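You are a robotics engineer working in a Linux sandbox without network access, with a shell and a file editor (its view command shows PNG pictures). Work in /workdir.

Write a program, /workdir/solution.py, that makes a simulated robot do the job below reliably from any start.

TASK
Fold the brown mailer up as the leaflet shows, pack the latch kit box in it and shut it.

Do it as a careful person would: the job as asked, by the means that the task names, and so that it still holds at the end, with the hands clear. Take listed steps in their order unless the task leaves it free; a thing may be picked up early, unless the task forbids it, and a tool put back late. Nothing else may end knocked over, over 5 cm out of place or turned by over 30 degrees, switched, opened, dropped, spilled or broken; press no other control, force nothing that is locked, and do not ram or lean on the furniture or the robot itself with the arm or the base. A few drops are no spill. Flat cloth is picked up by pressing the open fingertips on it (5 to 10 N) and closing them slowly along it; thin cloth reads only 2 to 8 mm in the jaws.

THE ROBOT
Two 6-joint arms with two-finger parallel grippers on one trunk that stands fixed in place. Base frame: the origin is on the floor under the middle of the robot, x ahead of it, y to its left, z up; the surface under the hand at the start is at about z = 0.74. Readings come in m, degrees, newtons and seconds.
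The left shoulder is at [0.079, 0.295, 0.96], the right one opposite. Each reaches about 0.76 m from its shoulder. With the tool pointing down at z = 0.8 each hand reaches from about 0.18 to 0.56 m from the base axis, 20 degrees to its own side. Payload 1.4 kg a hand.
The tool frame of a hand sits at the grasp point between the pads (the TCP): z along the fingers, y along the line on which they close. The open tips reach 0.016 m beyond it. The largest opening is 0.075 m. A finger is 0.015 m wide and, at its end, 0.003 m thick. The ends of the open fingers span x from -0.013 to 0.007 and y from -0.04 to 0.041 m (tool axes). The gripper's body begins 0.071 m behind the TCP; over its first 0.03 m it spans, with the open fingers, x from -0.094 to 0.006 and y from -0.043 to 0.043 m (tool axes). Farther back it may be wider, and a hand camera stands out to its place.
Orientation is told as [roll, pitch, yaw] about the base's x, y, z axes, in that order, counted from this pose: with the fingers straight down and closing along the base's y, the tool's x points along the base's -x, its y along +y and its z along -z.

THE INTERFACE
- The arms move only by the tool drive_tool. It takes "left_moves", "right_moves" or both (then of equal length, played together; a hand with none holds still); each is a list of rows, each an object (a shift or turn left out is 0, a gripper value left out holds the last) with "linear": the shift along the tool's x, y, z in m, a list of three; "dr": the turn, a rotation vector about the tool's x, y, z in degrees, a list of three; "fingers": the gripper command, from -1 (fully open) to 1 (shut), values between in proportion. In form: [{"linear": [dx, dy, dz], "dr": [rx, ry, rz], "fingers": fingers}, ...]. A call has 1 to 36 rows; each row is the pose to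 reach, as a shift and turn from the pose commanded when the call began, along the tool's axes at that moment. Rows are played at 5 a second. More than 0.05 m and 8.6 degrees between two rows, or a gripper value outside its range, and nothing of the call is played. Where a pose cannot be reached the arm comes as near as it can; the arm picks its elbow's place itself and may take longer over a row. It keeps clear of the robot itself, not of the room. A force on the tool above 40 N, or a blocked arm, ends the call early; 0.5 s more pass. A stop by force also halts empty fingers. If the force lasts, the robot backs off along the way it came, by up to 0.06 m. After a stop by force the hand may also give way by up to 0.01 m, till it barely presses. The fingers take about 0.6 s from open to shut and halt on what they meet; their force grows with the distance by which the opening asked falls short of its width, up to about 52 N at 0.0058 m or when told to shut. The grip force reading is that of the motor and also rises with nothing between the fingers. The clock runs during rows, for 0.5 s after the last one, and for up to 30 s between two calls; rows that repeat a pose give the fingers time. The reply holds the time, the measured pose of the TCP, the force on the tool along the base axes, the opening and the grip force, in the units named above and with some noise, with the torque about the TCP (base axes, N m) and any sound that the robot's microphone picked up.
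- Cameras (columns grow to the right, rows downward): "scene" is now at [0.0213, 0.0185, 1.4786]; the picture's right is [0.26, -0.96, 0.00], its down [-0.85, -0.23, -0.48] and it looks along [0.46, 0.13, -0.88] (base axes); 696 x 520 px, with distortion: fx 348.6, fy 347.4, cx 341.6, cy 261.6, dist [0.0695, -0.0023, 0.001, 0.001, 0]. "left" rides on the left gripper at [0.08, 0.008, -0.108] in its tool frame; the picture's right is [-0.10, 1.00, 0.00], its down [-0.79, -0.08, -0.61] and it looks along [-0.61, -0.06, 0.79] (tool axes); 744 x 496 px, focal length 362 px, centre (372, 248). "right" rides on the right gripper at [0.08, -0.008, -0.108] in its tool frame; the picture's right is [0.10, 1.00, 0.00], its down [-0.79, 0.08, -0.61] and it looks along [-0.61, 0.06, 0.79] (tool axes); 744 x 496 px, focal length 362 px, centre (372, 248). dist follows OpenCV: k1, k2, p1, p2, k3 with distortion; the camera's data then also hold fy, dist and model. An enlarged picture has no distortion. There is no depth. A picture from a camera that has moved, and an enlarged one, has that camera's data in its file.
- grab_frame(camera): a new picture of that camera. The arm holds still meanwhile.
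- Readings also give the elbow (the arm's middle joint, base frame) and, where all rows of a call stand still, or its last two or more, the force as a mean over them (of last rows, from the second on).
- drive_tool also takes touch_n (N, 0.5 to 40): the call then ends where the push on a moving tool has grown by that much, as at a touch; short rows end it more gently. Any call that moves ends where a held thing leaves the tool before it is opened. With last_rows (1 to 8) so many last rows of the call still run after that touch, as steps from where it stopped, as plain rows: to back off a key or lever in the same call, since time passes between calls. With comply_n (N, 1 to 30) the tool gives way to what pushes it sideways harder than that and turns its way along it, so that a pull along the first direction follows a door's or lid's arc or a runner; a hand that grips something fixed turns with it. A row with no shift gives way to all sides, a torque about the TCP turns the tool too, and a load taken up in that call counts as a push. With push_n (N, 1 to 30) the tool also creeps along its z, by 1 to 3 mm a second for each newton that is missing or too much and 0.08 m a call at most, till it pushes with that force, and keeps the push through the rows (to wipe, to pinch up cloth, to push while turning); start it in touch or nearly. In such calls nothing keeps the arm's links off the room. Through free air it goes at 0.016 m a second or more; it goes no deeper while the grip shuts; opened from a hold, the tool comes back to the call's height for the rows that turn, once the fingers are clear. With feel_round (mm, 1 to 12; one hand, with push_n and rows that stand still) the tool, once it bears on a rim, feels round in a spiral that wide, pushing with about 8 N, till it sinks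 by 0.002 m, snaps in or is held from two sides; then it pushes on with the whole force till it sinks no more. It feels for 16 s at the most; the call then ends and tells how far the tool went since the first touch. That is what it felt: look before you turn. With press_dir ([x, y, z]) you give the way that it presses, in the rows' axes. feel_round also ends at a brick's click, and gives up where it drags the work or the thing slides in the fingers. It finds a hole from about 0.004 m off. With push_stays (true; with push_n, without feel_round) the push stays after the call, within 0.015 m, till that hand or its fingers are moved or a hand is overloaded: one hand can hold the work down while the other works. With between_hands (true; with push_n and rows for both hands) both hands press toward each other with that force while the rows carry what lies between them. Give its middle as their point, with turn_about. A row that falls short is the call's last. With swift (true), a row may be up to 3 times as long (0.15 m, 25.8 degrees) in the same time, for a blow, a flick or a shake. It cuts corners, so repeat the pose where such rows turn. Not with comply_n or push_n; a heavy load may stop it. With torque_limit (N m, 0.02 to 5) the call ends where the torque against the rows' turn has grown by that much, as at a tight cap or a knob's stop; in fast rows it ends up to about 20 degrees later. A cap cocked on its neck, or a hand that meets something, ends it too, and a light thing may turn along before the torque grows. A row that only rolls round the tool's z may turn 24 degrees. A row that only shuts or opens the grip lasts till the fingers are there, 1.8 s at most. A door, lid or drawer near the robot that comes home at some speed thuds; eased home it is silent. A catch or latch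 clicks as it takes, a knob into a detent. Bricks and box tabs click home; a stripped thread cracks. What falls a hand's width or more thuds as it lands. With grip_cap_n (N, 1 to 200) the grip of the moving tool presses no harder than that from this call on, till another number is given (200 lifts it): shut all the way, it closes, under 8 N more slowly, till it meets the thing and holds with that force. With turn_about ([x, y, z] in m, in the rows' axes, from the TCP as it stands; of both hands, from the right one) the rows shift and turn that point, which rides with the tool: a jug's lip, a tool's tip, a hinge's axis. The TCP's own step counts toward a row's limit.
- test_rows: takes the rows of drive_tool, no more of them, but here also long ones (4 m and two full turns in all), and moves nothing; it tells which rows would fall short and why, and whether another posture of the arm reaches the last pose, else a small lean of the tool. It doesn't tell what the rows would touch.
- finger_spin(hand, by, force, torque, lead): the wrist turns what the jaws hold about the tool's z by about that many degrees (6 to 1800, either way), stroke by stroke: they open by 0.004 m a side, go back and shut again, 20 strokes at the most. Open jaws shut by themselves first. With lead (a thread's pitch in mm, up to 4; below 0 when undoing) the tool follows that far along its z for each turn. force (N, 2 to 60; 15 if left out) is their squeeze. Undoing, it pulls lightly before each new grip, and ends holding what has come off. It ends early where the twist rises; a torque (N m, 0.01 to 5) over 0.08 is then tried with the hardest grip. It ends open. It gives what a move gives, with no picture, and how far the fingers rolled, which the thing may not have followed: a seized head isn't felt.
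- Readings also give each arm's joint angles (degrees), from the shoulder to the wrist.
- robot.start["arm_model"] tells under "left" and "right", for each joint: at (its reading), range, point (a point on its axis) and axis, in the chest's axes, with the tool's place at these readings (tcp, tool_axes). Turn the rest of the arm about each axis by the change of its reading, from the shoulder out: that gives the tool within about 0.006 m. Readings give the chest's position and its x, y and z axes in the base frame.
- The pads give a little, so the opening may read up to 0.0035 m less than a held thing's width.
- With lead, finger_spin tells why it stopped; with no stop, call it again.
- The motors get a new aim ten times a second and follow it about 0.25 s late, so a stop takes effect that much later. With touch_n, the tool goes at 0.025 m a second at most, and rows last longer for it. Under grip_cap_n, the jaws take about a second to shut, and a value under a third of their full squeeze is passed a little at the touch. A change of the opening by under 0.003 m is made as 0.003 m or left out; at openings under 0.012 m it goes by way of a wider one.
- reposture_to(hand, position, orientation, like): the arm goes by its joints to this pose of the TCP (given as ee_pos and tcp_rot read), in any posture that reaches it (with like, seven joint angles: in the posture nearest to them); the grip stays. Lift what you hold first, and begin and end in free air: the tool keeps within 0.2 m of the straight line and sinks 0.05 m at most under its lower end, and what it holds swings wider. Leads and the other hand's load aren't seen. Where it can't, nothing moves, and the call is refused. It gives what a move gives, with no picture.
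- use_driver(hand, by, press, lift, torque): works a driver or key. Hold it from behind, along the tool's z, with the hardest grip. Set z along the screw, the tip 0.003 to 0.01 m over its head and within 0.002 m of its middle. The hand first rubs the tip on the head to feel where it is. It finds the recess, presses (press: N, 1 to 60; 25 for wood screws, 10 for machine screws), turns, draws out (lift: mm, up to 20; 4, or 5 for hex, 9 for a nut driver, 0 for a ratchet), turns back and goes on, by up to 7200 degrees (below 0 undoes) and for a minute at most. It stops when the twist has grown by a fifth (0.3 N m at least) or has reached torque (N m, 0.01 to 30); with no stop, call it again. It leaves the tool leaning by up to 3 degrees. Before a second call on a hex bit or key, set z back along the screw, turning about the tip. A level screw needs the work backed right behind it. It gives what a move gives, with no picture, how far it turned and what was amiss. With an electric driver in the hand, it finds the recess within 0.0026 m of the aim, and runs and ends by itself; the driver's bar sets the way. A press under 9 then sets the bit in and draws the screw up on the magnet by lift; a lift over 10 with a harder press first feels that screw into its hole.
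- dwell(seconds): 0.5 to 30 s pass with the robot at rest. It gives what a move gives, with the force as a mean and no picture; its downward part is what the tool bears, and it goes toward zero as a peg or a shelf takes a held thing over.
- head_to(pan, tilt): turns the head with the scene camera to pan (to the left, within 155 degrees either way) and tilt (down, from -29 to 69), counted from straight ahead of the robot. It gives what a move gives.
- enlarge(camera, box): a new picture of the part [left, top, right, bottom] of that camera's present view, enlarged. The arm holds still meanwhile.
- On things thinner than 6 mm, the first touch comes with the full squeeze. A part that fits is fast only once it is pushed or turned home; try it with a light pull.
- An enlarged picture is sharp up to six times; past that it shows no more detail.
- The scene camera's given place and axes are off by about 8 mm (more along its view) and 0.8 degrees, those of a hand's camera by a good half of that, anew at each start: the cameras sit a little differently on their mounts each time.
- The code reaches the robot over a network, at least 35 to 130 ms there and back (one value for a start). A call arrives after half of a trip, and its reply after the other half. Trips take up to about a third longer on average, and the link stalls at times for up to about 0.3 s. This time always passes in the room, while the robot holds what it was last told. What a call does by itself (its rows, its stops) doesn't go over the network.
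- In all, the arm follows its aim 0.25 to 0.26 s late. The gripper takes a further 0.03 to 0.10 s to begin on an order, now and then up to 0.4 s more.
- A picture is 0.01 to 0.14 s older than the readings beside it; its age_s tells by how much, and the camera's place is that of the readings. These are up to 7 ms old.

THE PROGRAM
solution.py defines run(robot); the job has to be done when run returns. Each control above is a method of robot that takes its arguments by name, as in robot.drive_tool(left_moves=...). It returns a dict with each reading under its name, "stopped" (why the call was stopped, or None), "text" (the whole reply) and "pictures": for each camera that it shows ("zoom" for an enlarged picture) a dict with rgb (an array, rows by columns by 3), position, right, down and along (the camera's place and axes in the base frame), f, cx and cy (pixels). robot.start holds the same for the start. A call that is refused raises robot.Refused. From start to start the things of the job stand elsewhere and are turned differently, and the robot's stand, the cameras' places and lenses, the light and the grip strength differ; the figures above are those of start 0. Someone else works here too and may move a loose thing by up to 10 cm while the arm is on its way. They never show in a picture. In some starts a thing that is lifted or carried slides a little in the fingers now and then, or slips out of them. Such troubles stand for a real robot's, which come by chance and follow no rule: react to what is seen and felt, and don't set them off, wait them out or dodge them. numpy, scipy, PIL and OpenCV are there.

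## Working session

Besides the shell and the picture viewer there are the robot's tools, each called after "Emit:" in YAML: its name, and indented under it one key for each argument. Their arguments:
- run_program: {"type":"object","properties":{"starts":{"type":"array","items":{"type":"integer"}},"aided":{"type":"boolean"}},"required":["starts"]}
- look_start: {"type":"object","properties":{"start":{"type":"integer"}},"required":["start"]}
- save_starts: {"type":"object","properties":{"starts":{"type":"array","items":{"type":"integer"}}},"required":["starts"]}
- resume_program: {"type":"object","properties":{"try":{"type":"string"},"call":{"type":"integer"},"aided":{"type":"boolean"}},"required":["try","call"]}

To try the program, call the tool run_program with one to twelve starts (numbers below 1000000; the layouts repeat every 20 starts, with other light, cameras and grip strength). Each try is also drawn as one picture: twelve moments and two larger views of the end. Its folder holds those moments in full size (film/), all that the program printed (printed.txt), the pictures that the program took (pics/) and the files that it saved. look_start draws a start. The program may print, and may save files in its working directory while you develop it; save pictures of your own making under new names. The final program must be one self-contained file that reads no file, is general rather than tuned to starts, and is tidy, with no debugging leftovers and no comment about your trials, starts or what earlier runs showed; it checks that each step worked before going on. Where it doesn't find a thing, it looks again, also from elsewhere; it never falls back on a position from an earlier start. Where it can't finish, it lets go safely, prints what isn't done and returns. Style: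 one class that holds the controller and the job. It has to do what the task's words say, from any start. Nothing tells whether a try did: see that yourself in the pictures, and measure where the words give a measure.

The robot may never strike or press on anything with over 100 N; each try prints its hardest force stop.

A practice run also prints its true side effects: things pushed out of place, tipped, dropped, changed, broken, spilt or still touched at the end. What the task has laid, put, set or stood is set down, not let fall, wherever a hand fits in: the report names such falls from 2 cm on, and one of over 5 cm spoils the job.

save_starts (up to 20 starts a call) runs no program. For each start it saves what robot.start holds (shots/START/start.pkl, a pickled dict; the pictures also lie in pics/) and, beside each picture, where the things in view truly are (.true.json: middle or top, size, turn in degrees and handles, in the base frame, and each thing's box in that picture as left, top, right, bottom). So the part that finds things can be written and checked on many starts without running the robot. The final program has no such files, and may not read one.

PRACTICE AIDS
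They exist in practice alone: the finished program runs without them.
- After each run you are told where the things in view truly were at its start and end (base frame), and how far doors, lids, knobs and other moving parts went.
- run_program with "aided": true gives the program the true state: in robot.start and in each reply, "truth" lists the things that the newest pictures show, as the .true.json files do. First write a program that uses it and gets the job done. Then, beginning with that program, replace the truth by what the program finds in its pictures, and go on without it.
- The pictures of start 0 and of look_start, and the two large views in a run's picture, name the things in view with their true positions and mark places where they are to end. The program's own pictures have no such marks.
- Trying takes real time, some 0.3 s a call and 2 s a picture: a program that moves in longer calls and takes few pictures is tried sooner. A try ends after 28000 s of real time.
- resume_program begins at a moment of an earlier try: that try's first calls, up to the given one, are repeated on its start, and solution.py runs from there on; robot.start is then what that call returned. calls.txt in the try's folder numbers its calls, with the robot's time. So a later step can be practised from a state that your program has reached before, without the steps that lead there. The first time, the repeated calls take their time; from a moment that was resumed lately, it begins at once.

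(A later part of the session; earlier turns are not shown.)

```bash
cd /workdir; cat src/06_model.py src/07_moves.py
```

```text
# ---- Pictures of the mailer as it is folded ----

def own_side(creases, hand):
    """The creases' angles under the names that they have on a hand's side."""
    return {name.removeprefix(hand + " "): angle for name, angle in creases.items()}


def build_model():
    """The panels, each with its side and the half-planes that bound it, and points along their
    edges, each with its panel's number and its outward normal."""
    panels, owners, points, normals = [], [], [], []
    for panel, outline in OUTLINES.items():
        outline, hands = np.array(outline, float), HANDS
        if panel in MIDDLE or panel is None:
            outline, hands = np.vstack([outline, outline[::-1] * [-1, 1]]), ["right"]
        sides = np.roll(outline, -1, 0) - outline
        lengths = np.linalg.norm(sides, axis=1)
        outward = sides[:, ::-1] * [1, -1] / lengths[:, None]
        for hand in hands:
            for corner, side, length, normal in zip(outline, sides, lengths, outward):
                count = int(length / 5)
                points += [(*corner + side * (k + 0.5) / count, CARD / 2) for k in range(count)]
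                normals += [(*normal, 0)] * count
                owners += [len(panels)] * count
            panels.append((hand, panel, outward, np.sum(outward * outline, 1)))
    return SimpleNamespace(panels=panels, owners=np.array(owners), points=np.array(points),
                           normals=np.array(normals))


MODEL = build_model()


def pose_model(creases):
    """Each panel's turn and shift, and the place of each edge point."""
    turns, shifts = [], []
    for hand, panel, _, _ in MODEL.panels:
        rotation, shift = folded(panel, own_side(creases, hand))
        turns.append(rotation * [[SIDE[hand]], [1], [1]])
        shifts.append(shift * [SIDE[hand], 1, 1])
    turns, shifts = np.array(turns), np.array(shifts)
    points = np.einsum("nij,nj->ni", turns[MODEL.owners], MODEL.points) + shifts[MODEL.owners]
    return turns, shifts, points


def first_hit(turns, shifts, eye, points):
    """How far behind each point its line of sight first meets a panel, and which."""
    lengths = np.linalg.norm(points - eye, axis=1)
    depths = np.full((len(turns), len(points)), np.inf)
    for k, (_, _, outward, bounds) in enumerate(MODEL.panels):
        origin, rays = (eye - shifts[k]) @ turns[k], (points - eye) @ turns[k]
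        share = (CARD / 2 - origin[2]) / np.where(rays[:, 2] == 0, 1e-9, rays[:, 2])
        inside = np.all((origin[:2] + share[:, None] * rays[:, :2]) @ outward.T <= bounds, 1)
        depths[k, inside] = ((share - 1) * lengths)[inside]
    return depths.min(0), depths.argmin(0)


def visible_edges(view, frame, creases):
    """The model's edge points that a view should show: their numbers, their offsets to the card's
    surface, their pixels and outward normals, and whether they lie on the outline."""
    turns, shifts, points = pose_model(creases)
    eye, faces = to_frame(frame, view.picture["position"]), turns[MODEL.owners, :, 2]
    normals = np.einsum("nij,nj->ni", turns[MODEL.owners], MODEL.normals)
    across = cross(points - eye, cross(normals, faces))
    across /= np.copysign(np.linalg.norm(across, axis=1), np.sum(across * normals, 1))[:, None]
    offsets = faces * CARD / 2 * np.sign(np.sum(across * faces, 1))[:, None]
    depths, hits = first_hit(turns, shifts, eye,
                             np.vstack([points - across, points + offsets + 2.5 * across]))
    (inner, outer), (own, beyond) = depths.reshape(2, -1), hits.reshape(2, -1)
    outline = np.isinf(outer)
    behind = turns[beyond, :, 2]
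    flush = (~outline & (np.abs(np.sum(behind * faces, 1)) > 0.9)
             & (np.abs(np.sum(behind * (points - shifts[beyond]), 1) - CARD / 2) < 2.5))
    offsets[~outline] = 0
    pixels = project(view.picture, to_base(frame, points + offsets))
    out = project(view.picture, to_base(frame, points + offsets + across)) - pixels
    seen = (((own == MODEL.owners) | (inner > -4)) & (outer > -6) & ~flush
            & (sample(view.clear, pixels[None])[0] > 0))
    return np.flatnonzero(seen), offsets[seen], pixels[seen], out[seen], outline[seen]


def edge_strength(view, pixels, out, outline, steps):
    """How much the picture looks like the expected edges, `steps` mm outward from them: the
    outline is a fall of warmth, any other edge a step or a dark line in brightness."""
    grid = pixels[:, None] + out[:, None] * steps[:, None]
    along = out[:, None, ::-1] * [1, -1]

    def read(image, at):
        return sum(sample(image, grid + at * out[:, None] + k * along) for k in (-2, 0, 2)) / 3

    fall = (read(view.warmth, -1) - read(view.warmth, 1)) / view.contrast
    before, on, after = (read(view.light, at) for at in (-2.5, 0, 2.5))
    step = np.abs(read(view.light, -1) - read(view.light, 1))
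    line = np.minimum(before, after) - on
    return np.where(outline[:, None], fall, np.maximum(line, 0.7 * step) / 0.15)


def make_view(picture, capsules):
    """A picture made ready for fitting, with the arms' capsules (two ends, radius) masked."""
    clear = np.zeros(picture["rgb"].shape[:2], np.uint8)
    clear[6:-6, 6:-6] = 1
    for first, last, radius in capsules:
        for centre in np.linspace(first, last, 8):
            depth = (centre - picture["position"]) @ picture["along"]
            if depth > 0.1:
                cv2.circle(clear, np.clip(project(picture, centre), -9999, 9999).astype(int),
                           int(radius * picture["f"] / depth), 0, -1)
    image = warmth(picture["rgb"])
    low, high = np.percentile(image, (30, 90))
    light = cv2.GaussianBlur(picture["rgb"].astype(np.float32).mean(2), (0, 0), 0.7)
    return SimpleNamespace(picture=picture, clear=clear, warmth=image, light=np.log(light + 15),
                           contrast=max(0.3 * (high - low), 5))


def support(view, frame, creases):
    """For each edge point in view, how well the picture bears it out, from 0 to 1, and its
    weight: points that fall on the same spot of the picture share one."""
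    _, _, pixels, out, outline = visible_edges(view, frame, creases)
    if len(pixels) == 0:
        return np.zeros(1), np.ones(1)
    strength = edge_strength(view, pixels, out, outline, np.array([-1.5, 0, 1.5]))
    spacing = 5 * np.median(np.linalg.norm(out, axis=1))
    crowd = np.maximum(1 - (cdist(pixels, pixels) / spacing) ** 2, 0).sum(1)
    return np.clip((strength * [0.8, 1, 0.8]).max(1), 0, 1), 1 / crowd


def score(view, frame, creases):
    """The edges that the picture bears out, less those that it does not."""
    marks, weights = support(view, frame, creases)
    return float(weights @ (marks - 0.55))


def agreement(view, frame, creases):
    """The share of the edges that the picture bears out."""
    marks, weights = support(view, frame, creases)
    return float(weights @ marks / weights.sum())


def refine(view, frame, creases, reaches, spread=5.0):
    """Fit the frame and the creases' angles to the nearest edges within `reaches` mm."""
    names = list(creases)
    start = np.array([*frame, *creases.values()], float)
    scale, x = np.array([0.05, 0.05, 0.3] + [spread] * len(names)), np.zeros(len(start))

    def state(y):
        values = start + y * scale
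        return values[:3], dict(zip(names, values[3:]))

    for reach in reaches:
        index, offsets, pixels, out, outline = visible_edges(view, *state(x))
        if len(index) < 40:
            break
        steps = np.arange(-reach, reach + 0.1, 0.5)
        strength = edge_strength(view, pixels, out, outline, steps)
        best = (strength * (1 - 0.5 * (steps / reach) ** 2)).argmax(1)
        found = np.clip(strength[np.arange(len(best)), best], 0, 1)
        weights = (found > 0.4) * found * np.where(outline, 1, 0.3)
        targets, normals = pixels + out * steps[best, None], out / np.sum(out * out, 1)[:, None]

        def misses(y):
            now, angles = state(y)
            at = project(view.picture, to_base(now, pose_model(angles)[2][index] + offsets))
            return np.sum((at - targets) * normals, 1)

        miss = misses(x)
        slope = np.column_stack([misses(x + 0.01 * e) - miss for e in np.eye(len(x))]) / 0.01
        step = np.zeros(len(x))
        for width in np.array([1, 0.5, 0.3, 0.2, 0.2]) * max(reach, 3):
            trust = 0.2 * weights / (1 + ((miss + slope @ step) / width) ** 2)
            weighted = slope.T * trust / max(reach / 3, 1) ** 2
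            step = -np.linalg.solve(weighted @ slope + np.eye(len(x)), weighted @ miss + x)
        x = x + step
    return state(x)


def fit_mailer(view, frame, guesses, loose, reaches=(14, 9, 5)):
    """The frame and the creases that fit a view best, from several guesses of the creases. Those
    named in `loose` may have any angle."""
    fits = []
    for creases in guesses:
        place, creases = refine(view, frame, creases, reaches)
        for name in loose:
            options = [creases] + [{**creases, name: angle} for angle in range(-12, 109, 4)]
            marks = [score(view, place, option) for option in options]
            creases = options[np.argmax(marks) if max(marks) > marks[0] + 2 else 0]
        fits.append(refine(view, place, creases, (5, 3, 3)))
    return max(fits, key=lambda fit: score(view, *fit))


def fit_lid(view, frame):
    """The frame and the creases of the finished box, whose lid may be anywhere. Edges alone can
    take a lid that is ajar for a shut one. Shut, it covers the opening with evenly lit card; with
    just its flap in, it leaves no gap that is darker than the front wall."""
    def light(rows):
        points = [[(u, v, w) for u in range(-60, 61, 4)] for v, w in rows]
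        return np.median(sample(view.light, project(view.picture, to_base(frame, points))), 1)

    cover, wall = light((v, 63.5) for v in range(-50, 51, 2)), light([(-60.5, 40)])[0]
    box = dict.fromkeys(FLAT, 90.0)
    if np.ptp(cover) < 0.3:
        return refine(view, frame, box, (3, 3), 3.0)
    if cover.min() > wall - 0.3:
        return frame, {**box, "lid": 70.0, "tuck": 103.0}
    guesses = [max(({**box, "lid": lid, "tuck": tuck} for tuck in range(45, 86, 8)),
                   key=lambda creases: score(view, frame, creases)) for lid in range(2, 57, 6)]
    return max((refine(view, frame, creases, (9, 5, 3), 3.0) for creases in guesses),
               key=lambda fit: score(view, *fit))


def search_mailer(picture, near, creases):
    """Rough frames that the mailer may have, the likeliest first, by its outline as seen near a
    place."""
    cell, half = 0.005, 64
    x, y = np.meshgrid(np.arange(-0.2, 1.05, cell), np.arange(-0.7, 0.9, cell))
    rgb = cv2.GaussianBlur(picture["rgb"].astype(np.float32), (0, 0), 1.0)
    tint = np.clip((rgb[..., 0] - rgb[..., 2]) / (rgb.sum(2) + 60), -0.05, 0.2)
    plan = sample(tint, project(picture, np.stack([x, y, np.full_like(x, TABLE)], -1)))
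    points, eye, matches = pose_model(creases)[2], picture["position"], []
    for yaw in np.radians(np.arange(-180, 180, 4)):
        rays = to_base((*near[:2], yaw), points) - eye
        shadow = ((eye + rays * (TABLE - eye[2]) / rays[:, 2:])[:, :2] - near[:2]) / cell + half
        shape = np.zeros((2 * half + 1, 2 * half + 1), np.uint8)
        for k in range(len(MODEL.panels)):
            corners = np.round(shadow[MODEL.owners == k] * 16).astype(np.int32)
            cv2.fillPoly(shape, [cv2.convexHull(corners)], 1, shift=4)
        ring = cv2.dilate(shape, np.ones((7, 7), np.uint8)) - shape
        rim = shape - cv2.erode(shape, np.ones((7, 7), np.uint8))
        kernel = 0.5 * rim / rim.sum() + 0.5 * shape / shape.sum() - ring / ring.sum()
        match = cv2.matchTemplate(plan, kernel.astype(np.float32), cv2.TM_CCORR)
        row, column = np.unravel_index(match.argmax(), match.shape)
        at = (row + half, column + half)
        matches.append((match[row, column], np.array([x[at], y[at], yaw])))
    marks = np.array([mark for mark, _ in matches])
    peaks = np.flatnonzero(marks >= np.max([np.roll(marks, k) for k in range(-4, 5)], 0))
    return [matches[k][1] for k in sorted(peaks, key=lambda k: -marks[k])[:3]]


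# ---- Holds and courses ----

def tipped(target, tip):
    """A goal that goes along when the mailer is tipped over its edge on the hand's side."""
    place, axes, opening, force = target
    rotation, pivot = turn([0, np.radians(tip), 0]), np.array([93.0, 0, 0])
    return pivot + rotation @ (place - pivot), rotation @ axes, opening, force


def by_front(tip=0.0, press=0.0):
    """The goal of a hand that holds the front wall."""
    return tipped(goal((40, -59, 38), leaning(180, 45, 0), 0, (0, 0, -press)), tip)


def by_lid(high=False, tip=0.0, press=0.0, back=88.5, opening=0.0):
    """The goal of a hand that holds the lid, with the back wall standing at the angle `back`."""
    place = on_panel("back", (*((55, 225) if high else (62, 175)), CARD / 2), back=back)
    axes = turn([np.radians(back - 90), 0, 0]) @ leaning(180, 58, 0)
    return tipped(goal(place, axes, opening, (0, 0, -press)), tip)


def on_course(course, value):
    """A table's other columns, interpolated at a value of its first."""
    return [np.interp(value, course[:, 0], column) for column in course.T[1:]]


def rolling(slope, snug=0.0):
    """The goal of the hand that rolls a side wall in, and the inner wall's axes, at a slope. The
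    jaws are closer by `snug`."""
    outer, top, far, *lean, opening, push = on_course(ROLL_COURSE, slope)
    angles = {"outer": outer, "top": top, "inner": slope - outer - top}
    face = folded("inner", angles)[0]
    place = on_panel("inner", (163.1 + far, -5, -2 * (slope < 200)), **angles)
    return pad(place, leaning(*lean), opening - snug, push * face[:, 2], facing=-1), face
```

```bash
cd /workdir; cat src/20_control.py src/30_prepare.py
```

```text
class MailerJob:
    """The controller of the two arms, and the job."""

    def __init__(self, robot):
        self.robot = robot
        self.reply = robot.start
        self.arms = {hand: read_arm(robot.start, hand) for hand in HANDS}
        self.scene = robot.start["pictures"]["scene"]
        self.scene_error = np.zeros(6)
        self.frame = BLANK_PLACE.copy()
        self.creases = dict(FLAT)
        self.holder = None
        self.high = False
        self.clicks = 0

    # ---- Moving ----

    def joints(self, hand):
        rough = np.radians(self.reply[hand + "_joint angles"])[JOINTS]
        return solve_joints(self.arms[hand], *read_pose(self.reply, hand), rough, as_read=True)[0]

    def gap(self, hand):
        return self.reply[hand + "_opening"] * 1000

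    def where(self, hand):
        """Where the fingertips are, in the mailer's frame as that hand counts it."""
        arm = self.arms[hand]
        tip = true_pose(arm, self.joints(hand), arm.way)[0]
        return to_frame(self.frame, tip) * [SIDE[hand], 1, 1]

    def aimed(self, hand):
        """The goal that a hand was last given, without its push."""
        arm, mirror = self.arms[hand], np.array([SIDE[hand], 1, 1])
        tip, tool, _ = true_pose(arm, arm.aim, 0.0)
        axes = (turn([0, 0, self.frame[2]]) * mirror).T @ tool * [1, SIDE[hand], 1]
        return goal(to_frame(self.frame, tip) * mirror, axes, arm.opening * 1000)

    def in_base(self, hand, target):
        """A goal in the base frame. For the left hand, goals are mirrored: u runs to the left."""
        place, axes, opening, force = target
        mirror = np.array([SIDE[hand], 1, 1])
        basis = turn([0, 0, self.frame[2]]) * mirror
        return (to_base(self.frame, place * mirror), basis @ axes * [1, SIDE[hand], 1],
                opening / 1000, np.r_[basis @ force[:3], SIDE[hand] * basis @ force[3:]])

    def lead(self, hand, plan):
        """Rows of (joint command, opening) for a plan of (joint aim, opening, force). Each joint
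        is led by its lag and by what the force bends it."""
        arm, rows = self.arms[hand], []
        for q, arm.opening, arm.force in plan:
            arm.way = np.clip(arm.way + (q - arm.aim) / 0.002, -1, 1)
            lead = LAG * arm.way + arm.force @ error_terms(arm, q, 0.0)[2] / STIFFNESS
            arm.aim, arm.sent = q, np.clip(q + lead, *(arm.limits + [0.005, -0.005]).T)
            rows.append((arm.sent, arm.opening))
        return rows

    def hear(self, reply):
        self.reply = reply
        self.clicks += str(reply.get("heard")).count("click")

    def send(self, rows, options):
        """One call of the robot. Tells why it was cut short, if it was."""
        moves = {hand + "_moves": [] for hand in rows}
        for hand in rows:
            arm = self.arms[hand]
            origin, axes = arm.command
            for q, opening in rows[hand]:
                arm.command = chain(arm, q)[:2]
                moves[hand + "_moves"].append({
                    "linear": (axes.T @ (arm.command[0] - origin)).tolist(),
                    "dr": np.degrees(turn_vector(axes.T @ arm.command[1])).tolist(),
                    "fingers": float(np.clip(1 - opening / 0.0375, -1, 1))})
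        try:
            self.hear(self.robot.drive_tool(**moves, **options))
        except self.robot.Refused as refusal:
            return str(refusal)
        if "out of reach" in self.reply["text"]:
            return self.reply["stopped"] or "a pose was out of reach"
        return self.reply["stopped"]

    def play(self, plans, **options):
        """Play the hands' plans. The robot stops whenever card slides from between two pads;
        unless that card was meant to be held, the move is taken up again."""
        carrying, resumed = self.has_kit(), 0
        starts = {hand: arm.sent for hand, arm in self.arms.items()}
        rows = split_rows(self.arms, starts, {hand: self.lead(hand, plans[hand]) for hand in plans})
        while count := len(next(iter(rows.values()))):
            done = int(np.ceil(count / np.ceil(count / 36)))
            trouble = self.send({hand: rows[hand][:done] for hand in rows}, options)
            if not trouble:
                rows = {hand: rows[hand][done:] for hand in rows}
                continue
            starts = {hand: self.joints(hand) for hand in HANDS}
            for hand, arm in self.arms.items():
                arm.command = read_pose(self.reply, hand)
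            slid, resumed = re.search(r"row (\d+).*held thing left", trouble), resumed + 1
            if not slid or carrying or resumed > 4 or self.holder and self.gap(self.holder) < 0.5:
                for hand, arm in self.arms.items():
                    arm.aim = arm.sent = starts[hand]
                    arm.way, arm.force = np.zeros(6), np.zeros(6)
                raise Setback(trouble)
            rows = split_rows(self.arms, starts, {
                hand: rows.get(hand, [(arm.sent, arm.opening)] * count)[int(slid[1]) - 1:]
                for hand, arm in self.arms.items()})

    def posture(self, hand, tip, tool, near=None):
        arm = self.arms[hand]
        q, miss = solve_joints(arm, tip, tool, arm.at if near is None else near)
        if miss > 0.02:
            raise Setback(f"the {hand} arm does not reach its place")
        return q

    def move(self, speed=80.0, **goals):
        """Move hands in straight lines through goals of the mailer's frame, at `speed` mm a
        second. Two hands reach their goals in step."""
        plans = {hand: [] for hand in goals}
        state = {hand: (*true_pose(self.arms[hand], self.arms[hand].aim, 0.0)[:2],
                        self.arms[hand].opening, self.arms[hand].force) for hand in goals}
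        for k in range(max(len(way) for way in goals.values())):
            ends, count = {}, 1
            for hand, way in goals.items():
                ends[hand] = self.in_base(hand, way[min(k, len(way) - 1)])
                length = np.linalg.norm(ends[hand][0] - state[hand][0]) * 1000
                angle = np.linalg.norm(turn_vector(ends[hand][1] @ state[hand][1].T))
                count = max(count, length / (speed * ROW_TIME), np.degrees(angle) / 6,
                            abs(ends[hand][2] - state[hand][2]) / 0.02,
                            np.linalg.norm(ends[hand][3] - state[hand][3]) / 2)
            count = int(np.ceil(count - 0.01))
            for hand, plan in plans.items():
                (p0, r0, o0, f0), (p1, r1, o1, f1) = state[hand], ends[hand]
                spin = turn_vector(r1 @ r0.T)
                for share in np.arange(1, count + 1) / count:
                    q = self.posture(hand, p0 + share * (p1 - p0), turn(share * spin) @ r0,
                                     plan[-1][0] if plan else self.arms[hand].aim)
                    plan.append((q, o0 + share * (o1 - o0), f0 + share * (f1 - f0)))
            state = ends
        self.play(plans)

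    def grip(self, hand, opening, cap=200):
        """Set a hand's jaws (mm), squeezing with `cap` N at most."""
        arm = self.arms[hand]
        self.play({hand: [(arm.aim, opening / 1000, arm.force)]}, grip_cap_n=cap)

    def swing(self, **goals):
        """Move arms by their joints to (joint aims, opening in mm)."""
        count = 1
        for hand, (q, _) in goals.items():
            arm = self.arms[hand]
            poses = [chain(arm, step)[:2] for step in np.linspace(arm.aim, q, 11)]
            for (p0, r0), (p1, r1) in zip(poses, poses[1:]):
                count = max(count, 10 * np.linalg.norm(p1 - p0) / 0.036,
                            10 * np.degrees(np.linalg.norm(turn_vector(r1 @ r0.T))) / 6.5)
        count = int(np.ceil(count))
        self.play({hand: [(step, opening / 1000, np.zeros(6))
                          for step in np.linspace(self.arms[hand].aim, q, count + 1)[1:]]
                   for hand, (q, opening) in goals.items()})

    def reach(self, **goals):
        """Swing hands through free air to one goal each."""
        self.swing(**{hand: (self.posture(hand, *self.in_base(hand, target)[:2]), target[2])
                      for hand, target in goals.items()})

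    def park(self, *hands):
        """Take hands to their own sides, out of the scene camera's view of the work."""
        self.swing(**{hand: (self.posture(hand, REST * [1, SIDE[hand], 1], TOOL_DOWN), 0.0)
                      for hand in hands})

    def wait(self, seconds):
        self.hear(self.robot.dwell(seconds=seconds))

    def let_go(self):
        """Ease off, open the jaws, draw both hands back along their fingers, and park them."""
        with suppress(Setback):
            if self.has_kit():
                self.set_kit_aside()
        for hand in sorted(HANDS, key=lambda hand: hand == self.holder):
            with suppress(Setback):
                self.move(**{hand: [self.aimed(hand)]})
                if self.gap(hand) > 1:
                    self.grip(hand, min(self.gap(hand) + 12, 75))
            for shift, back in ((0, 0, 5), 50), ((20, 0, 20), 40), ((20, 0, 50), 0):
                with suppress(Setback):
                    if self.aimed(hand)[0][2] < 190:
                        self.move(**{hand: [shifted(self.aimed(hand), shift, back)]})
            with suppress(Setback):
                self.park(hand)
            self.settle(hand)
        self.holder = None

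    def settle(self, hand):
        """Give an arm its command outright, which a stopped move leaves in doubt."""
        arm = self.arms[hand]
        tcp, tool = chain(arm, arm.sent)[:2]
        angles = Rotation.from_matrix(tool @ TOOL_DOWN).as_euler("xyz", degrees=True)
        with suppress(self.robot.Refused):
            self.reply = self.robot.reposture_to(
                hand=hand, position=tcp.tolist(), orientation=angles.tolist(),
                like=self.reply[hand + "_joint angles"])
            arm.command = tcp, tool

    # ---- Looking ----

    def look(self, points, margin=12):
        """An enlarged, corrected picture of the scene round some points of the base frame."""
        pixels = project(moved(self.scene, self.scene_error), points)
        low, high = pixels.min(0) - margin, pixels.max(0) + margin
        size = np.array([4, 3]) * max(29, *((high - low) / [4, 3]))
        size = np.minimum(size, [692, 519])
        corner = np.clip((low + high - size) / 2, 0, [696, 520] - size)
        box = [int(v) for v in (*corner, *(corner + size))]
        picture = self.robot.enlarge(camera="scene", box=box)["pictures"]["zoom"]
        return moved(picture, self.scene_error)

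    def turn_head(self, pan, tilt):
        if np.abs(np.subtract(self.reply["head pan, tilt"], (pan, tilt))).max() > 1:
            self.reply = self.robot.head_to(pan=pan, tilt=tilt)
            self.scene = self.robot.grab_frame(camera="scene")["pictures"]["scene"]

    def capsules(self):
        """Rough shapes round both arms: two ends and a radius each."""
        shapes = []
        for hand, arm in self.arms.items():
            q = self.joints(hand)
            tip, tool, _ = true_pose(arm, q, 0.0)
            points, axes = chain(arm, q)[2:]
            in_tool = [((-52, 0, -105), (-52, 0, -190), 58), ((73, 0, -130), (-20, 0, -130), 17),
                       ((-51, -25, -100), (-51, 25, -100), 58), ((73, 0, -130), (73, 0, -130), 30)]
            for y in np.array([1, -1]) * (self.gap(hand) / 2 + 3):
                in_tool += [((-6, y, -3), (-16, y, -60), 12), ((-18, y, -35), (-45, y, -70), 28)]
            shapes += [(tip + tool @ a / 1000, tip + tool @ b / 1000, radius / 1000)
                       for a, b, radius in in_tool]
            shapes += [(points[2], points[3], 0.06), (points[3], points[4], 0.05),
                       (points[4] - 0.07 * axes[4], points[4] + 0.07 * axes[4], 0.045)]
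        return shapes

    def measure(self, frame, shape, loose, reaches=(24, 14, 9, 5)):
        """Fit the mailer near a frame, as it was or with some creases bent to `shape`. Tells
        whether the picture bears the fit out."""
        guesses = [self.creases] + [{**self.creases, **shape}] * bool(shape)
        extent = np.vstack([to_base(frame, pose_model(creases)[2]) for creases in guesses])
        view = make_view(self.look(extent), self.capsules())
        fit = fit_mailer(view, frame, guesses, loose, reaches)
        if "lid" in shape:
            fit = fit_lid(view, fit[0])
        self.note("measure", view, fit)
        if agreement(view, *fit) < 0.7:
            return False
        self.frame, self.creases = fit
        self.frame[2] = (self.frame[2] + 1.5 * np.pi) % (2 * np.pi) - 1.5 * np.pi
        return True

    def locate(self, shape=None):
        """Measure the mailer where it should be."""
        shape = shape or {}
        standing = [wall for wall in ("front", "back")
                    if self.creases[wall] > 20 and wall not in shape]
        if not self.measure(self.frame, shape, [*shape, *standing], (14, 9, 5)):
            raise Setback("the mailer is not as expected")

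    def search(self, shape):
        """Look for the mailer, if need be all over the bench, with any crease at any angle."""
        if self.measure(self.frame, shape, [*FLAT]):
            return
        for pose in HEAD_POSES:
            self.turn_head(*pose)
            frames = [frame for frame in search_mailer(self.look(BENCH), self.frame, self.creases)
                      if np.cos(frame[2] - self.frame[2]) > 0]
            if any(self.measure(frame, shape, [*FLAT]) for frame in [*frames, self.frame]):
                self.turn_head(*HEAD_POSES[0])
                return
        raise Unfinished("the mailer was lost from sight")

    def find_blank(self):
        """Find the flat blank, and correct the scene camera by its known shape."""
        self.scene_error = np.zeros(6)
        for pose in HEAD_POSES:
            self.turn_head(*pose)
            for frame in search_mailer(self.look(BENCH), BLANK_PLACE, FLAT):
                fit = fit_blank(self.look(to_base(frame, np.insert(BLANK, 2, 0, 1))), frame,
                                [0.008] * 3 + [0.012] * 3 + [0.05, 0.05, 0.2], (24, 16, 8, 4, 3))
                if fit and fit.share > 0.7 and fit.count > 200:
                    self.frame, self.scene_error, self.creases = fit.frame, fit.camera, dict(FLAT)
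                    self.note("blank")
                    return
        raise Unfinished("the flat mailer was not found")

    def view_postures(self, hand):
        """Varied postures in which a hand's camera sees the blank."""
        arm, postures = self.arms[hand], []
        centre = to_base(self.frame, (25 * SIDE[hand], 35, 0))
        outward = unit((centre - arm.points[0]) * [1, 1, 0])
        for roll, lean, side in ((-75, 20, 0), (-40, 35, -25), (0, 10, 0), (0, 40, 0),
                                 (40, 30, 25), (75, 20, 0), (100, 35, -15)):
            for extra in sorted(range(-45, 45, 5), key=abs):
                along = (turn(outward * np.radians(side * SIDE[hand]))
                         @ (outward * np.tan(np.radians(lean + extra)) - [0, 0, 1]))
                tool = tool_axes(along, -outward) @ turn([0, 0, np.radians(roll * SIDE[hand])])
                sight = tool @ unit([-0.38, 0, 0.92])
                tip = centre - 0.31 * sight - tool @ ([0.08, 0, -0.108] - TIP)
                q, miss = solve_joints(arm, tip, tool, arm.at)
                room = np.hypot(*(centre - 0.31 * sight - arm.points[0])[:2])
                if miss < 0.001 and tip[2] > TABLE + 0.07 and tip[0] > 0.2 and room > 0.145:
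                    postures.append(q)
                    break
        return postures

    def calibrate(self, hand):
        """Learn an arm's errors from its camera's views of the flat blank."""
        arm, views = self.arms[hand], []
        for q in self.view_postures(hand):
            self.swing(**{hand: (q, 75.0)})
            self.wait(0.5)
            picture = self.robot.grab_frame(camera=hand)["pictures"][hand]
            fit = fit_blank(picture, self.frame, [0.03] * 3 + [0.1] * 3 + [1e-6] * 3,
                            (40, 30, 20, 12, 6, 3, 3), gripper_mask(hand))
            views.append((picture, fit, self.joints(hand), arm.way.copy()))
        self.park(hand)
        self.note("views", views)
        good = [view for view in views if view[1] and view[1].share > 0.75]
        if len(good) < 4:
            raise Setback(f"the {hand} camera did not make out the mailer")
        tcp, tool = chain(arm, views[0][2])[:2]
        seen = find_fingertips([view[0] for view in views], tool)
        if seen is None:
            raise Setback(f"the {hand} camera did not make out the fingertips")
        error, misses = fit_errors(arm, good, tool.T @ (seen - tcp))
        self.note("calibration", hand, misses * 1000, tool.T @ (seen - tcp) * 1000)
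        if np.median(misses) > 0.002:
            raise Setback(f"the views of the {hand} camera do not agree")
        arm.error = error

    # ---- The kit box ----

    def find_kit(self):
        """The kit box's frame, from a wide picture and a close one."""
        for pose in HEAD_POSES:
            self.turn_head(*pose)
            kit = fit_kit(self.look(BENCH))
            if kit is not None:
                kit = fit_kit(self.look(kit_corners(kit), 25), kit[:2])
            if kit is not None:
                self.turn_head(*HEAD_POSES[0])
                self.note("kit", kit)
                return kit
        raise Unfinished("the kit box was not found")

    def over_kit(self, kit, height, opening=0.0, lean=(0, 0)):
        """The right hand's goal above a kit box, with the jaws across its short side. It leans
        about the tool's x and y."""
        axes = leaning(0, 0, np.degrees(kit[2] - self.frame[2])) @ turn([*lean, 0])
        place = to_frame(self.frame, to_base(kit, (0, 0, height + 25 * abs(lean[0]))))
        return goal(place + axes[:, 0] * 7, axes, opening)

    def plan_grip(self, kit):
        """The kit box's frame taken the handier way round, and the lean that the reach demands."""
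        arm, options = self.arms["right"], []
        for yaw in kit[2], kit[2] + np.pi:
            frame = np.array([*kit[:2], yaw])
            tip, tool = self.in_base("right", self.over_kit(frame, 25))[:2]
            q, miss = solve_joints(arm, tip, tool, arm.at)
            lean = turn_vector(tool.T @ true_pose(arm, q, 0.0)[1])[:2]
            options.append((miss - 0.001 * np.cos(yaw - KIT_PLACE[2]), frame, lean))
        return min(options, key=lambda option: option[0])[1:]

    def has_kit(self):
        return self.arms["right"].opening == 0 and abs(self.gap("right") - KIT[1]) < 5

    def take_kit(self, kit):
        """Grip the kit box and lift it just clear. Tells the lean that it keeps in the jaws."""
        kit, lean = self.plan_grip(kit)
        self.reach(right=self.over_kit(kit, 85, 75, lean))
        now = fit_kit(self.look(kit_corners(kit), 60), kit[:2])
        self.note("hover", now, lean)
        if now is not None and differs(now, kit, 0.008, 0.2):
            raise Setback("the kit box has been moved")
        self.move(right=[self.over_kit(kit, 40, 75, lean)])
        self.move(40, right=[self.over_kit(kit, 8, 75, lean)] * 4)
        if self.where("right")[2] > self.aimed("right")[0][2] + 7:
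            raise Setback("a finger came down on the kit box")
        self.grip("right", 0, 30)
        self.note("gripped")
        if not self.has_kit():
            raise Setback("the kit box was missed")
        self.carry_kit(self.over_kit(kit, 24, 0, lean))
        return lean * [0, 1]

    def carry_kit(self, *goals):
        self.move(right=goals)
        if not self.has_kit():
            raise Setback("the kit box slipped")

    def set_kit_aside(self, lean=(0, 0)):
        """Set the held kit box down at its waiting place, by way of the front if the box is up."""
        place, axes = self.aimed("right")[:2]
        if self.creases["right inner"] > 45 and place[0] < 200:
            self.carry_kit(*(goal(at, axes) for at in ((*place[:2], 112), *KIT_ROUTE[1::-1])))
        self.carry_kit(*(self.over_kit(KIT_PLACE, height, 0, lean) for height in (24, 14)))
        self.move(20, right=[self.over_kit(KIT_PLACE, 8, 0, lean)])
        self.grip("right", 75)
        self.move(right=[self.over_kit(KIT_PLACE, 70, 75, lean)])

    def clear_kit(self):
        """Take the kit box out of the way of the folding. Tells whether it was so already."""
        kit = self.find_kit()
        if differs(kit, KIT_PLACE, 0.015, 0.25):
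            self.set_kit_aside(self.take_kit(kit))
            self.park("right")
            return False
        return True

    # ---- Placing the mailer ----

    def is_at(self, target, slack=1.0):
        return np.all(np.abs(self.frame - target) < slack * np.array([0.007, 0.015, 0.045]))

    def drag(self, target):
        """Slide the mailer toward a frame under two fingertips on its flat side flaps."""
        start = self.frame

        def place(hand, share, w):
            spot = to_base(start + share * (target - start), (135 * SIDE[hand], 20, w))
            return to_frame(start, spot) * [SIDE[hand], 1, 1]

        def at(hand, share, w, press=0.0, pull=0.0):
            axes = turn([0, 0, SIDE[hand] * (target[2] - start[2])]) @ leaning(170, 25, -15)
            way = unit(place(hand, share + 0.1, w) - place(hand, share, w))
            force = (pull * way - [0, 0, press]) * loads[hand]
            return goal(place(hand, share, w), axes, 0, force)

        # The finger that has farther to go presses harder, or the card would stay behind it.
        ways = {hand: np.linalg.norm(place(hand, 1, 0) - place(hand, 0, 0)) for hand in HANDS}
        loads = {hand: 3 + 7 * way / max(ways.values()) for hand, way in ways.items()}
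        self.reach(**{hand: at(hand, 0, 70) for hand in HANDS})
        self.move(150, **{hand: [at(hand, 0, 12)] for hand in HANDS})
        self.move(30, **{hand: [at(hand, 0, 3), at(hand, 0, 3, 1)] for hand in HANDS})
        self.move(max(20, max(ways.values()) / 4), **{
            hand: [at(hand, share, 3, 1, 0.55) for share in (0.1, 0.4, 0.8, 1.1)]
            for hand in HANDS})
        self.move(**{hand: [at(hand, 1.05, 3), at(hand, 1.05, 70)] for hand in HANDS})
        self.frame = target.copy()
        if not self.measure(self.frame, {}, []):
            self.park(*HANDS)
            self.search({})

    def square_up(self, slack=1.0):
        """Bring the mailer, while its side flaps lie flat, to where the arms reach all round it."""
        for count in range(8):
            if self.is_at(BLANK_PLACE, max(slack, count / 2)):
                return
            self.drag(BLANK_PLACE)
            self.note("dragged")
        raise Setback("the mailer did not slide to its place")
```

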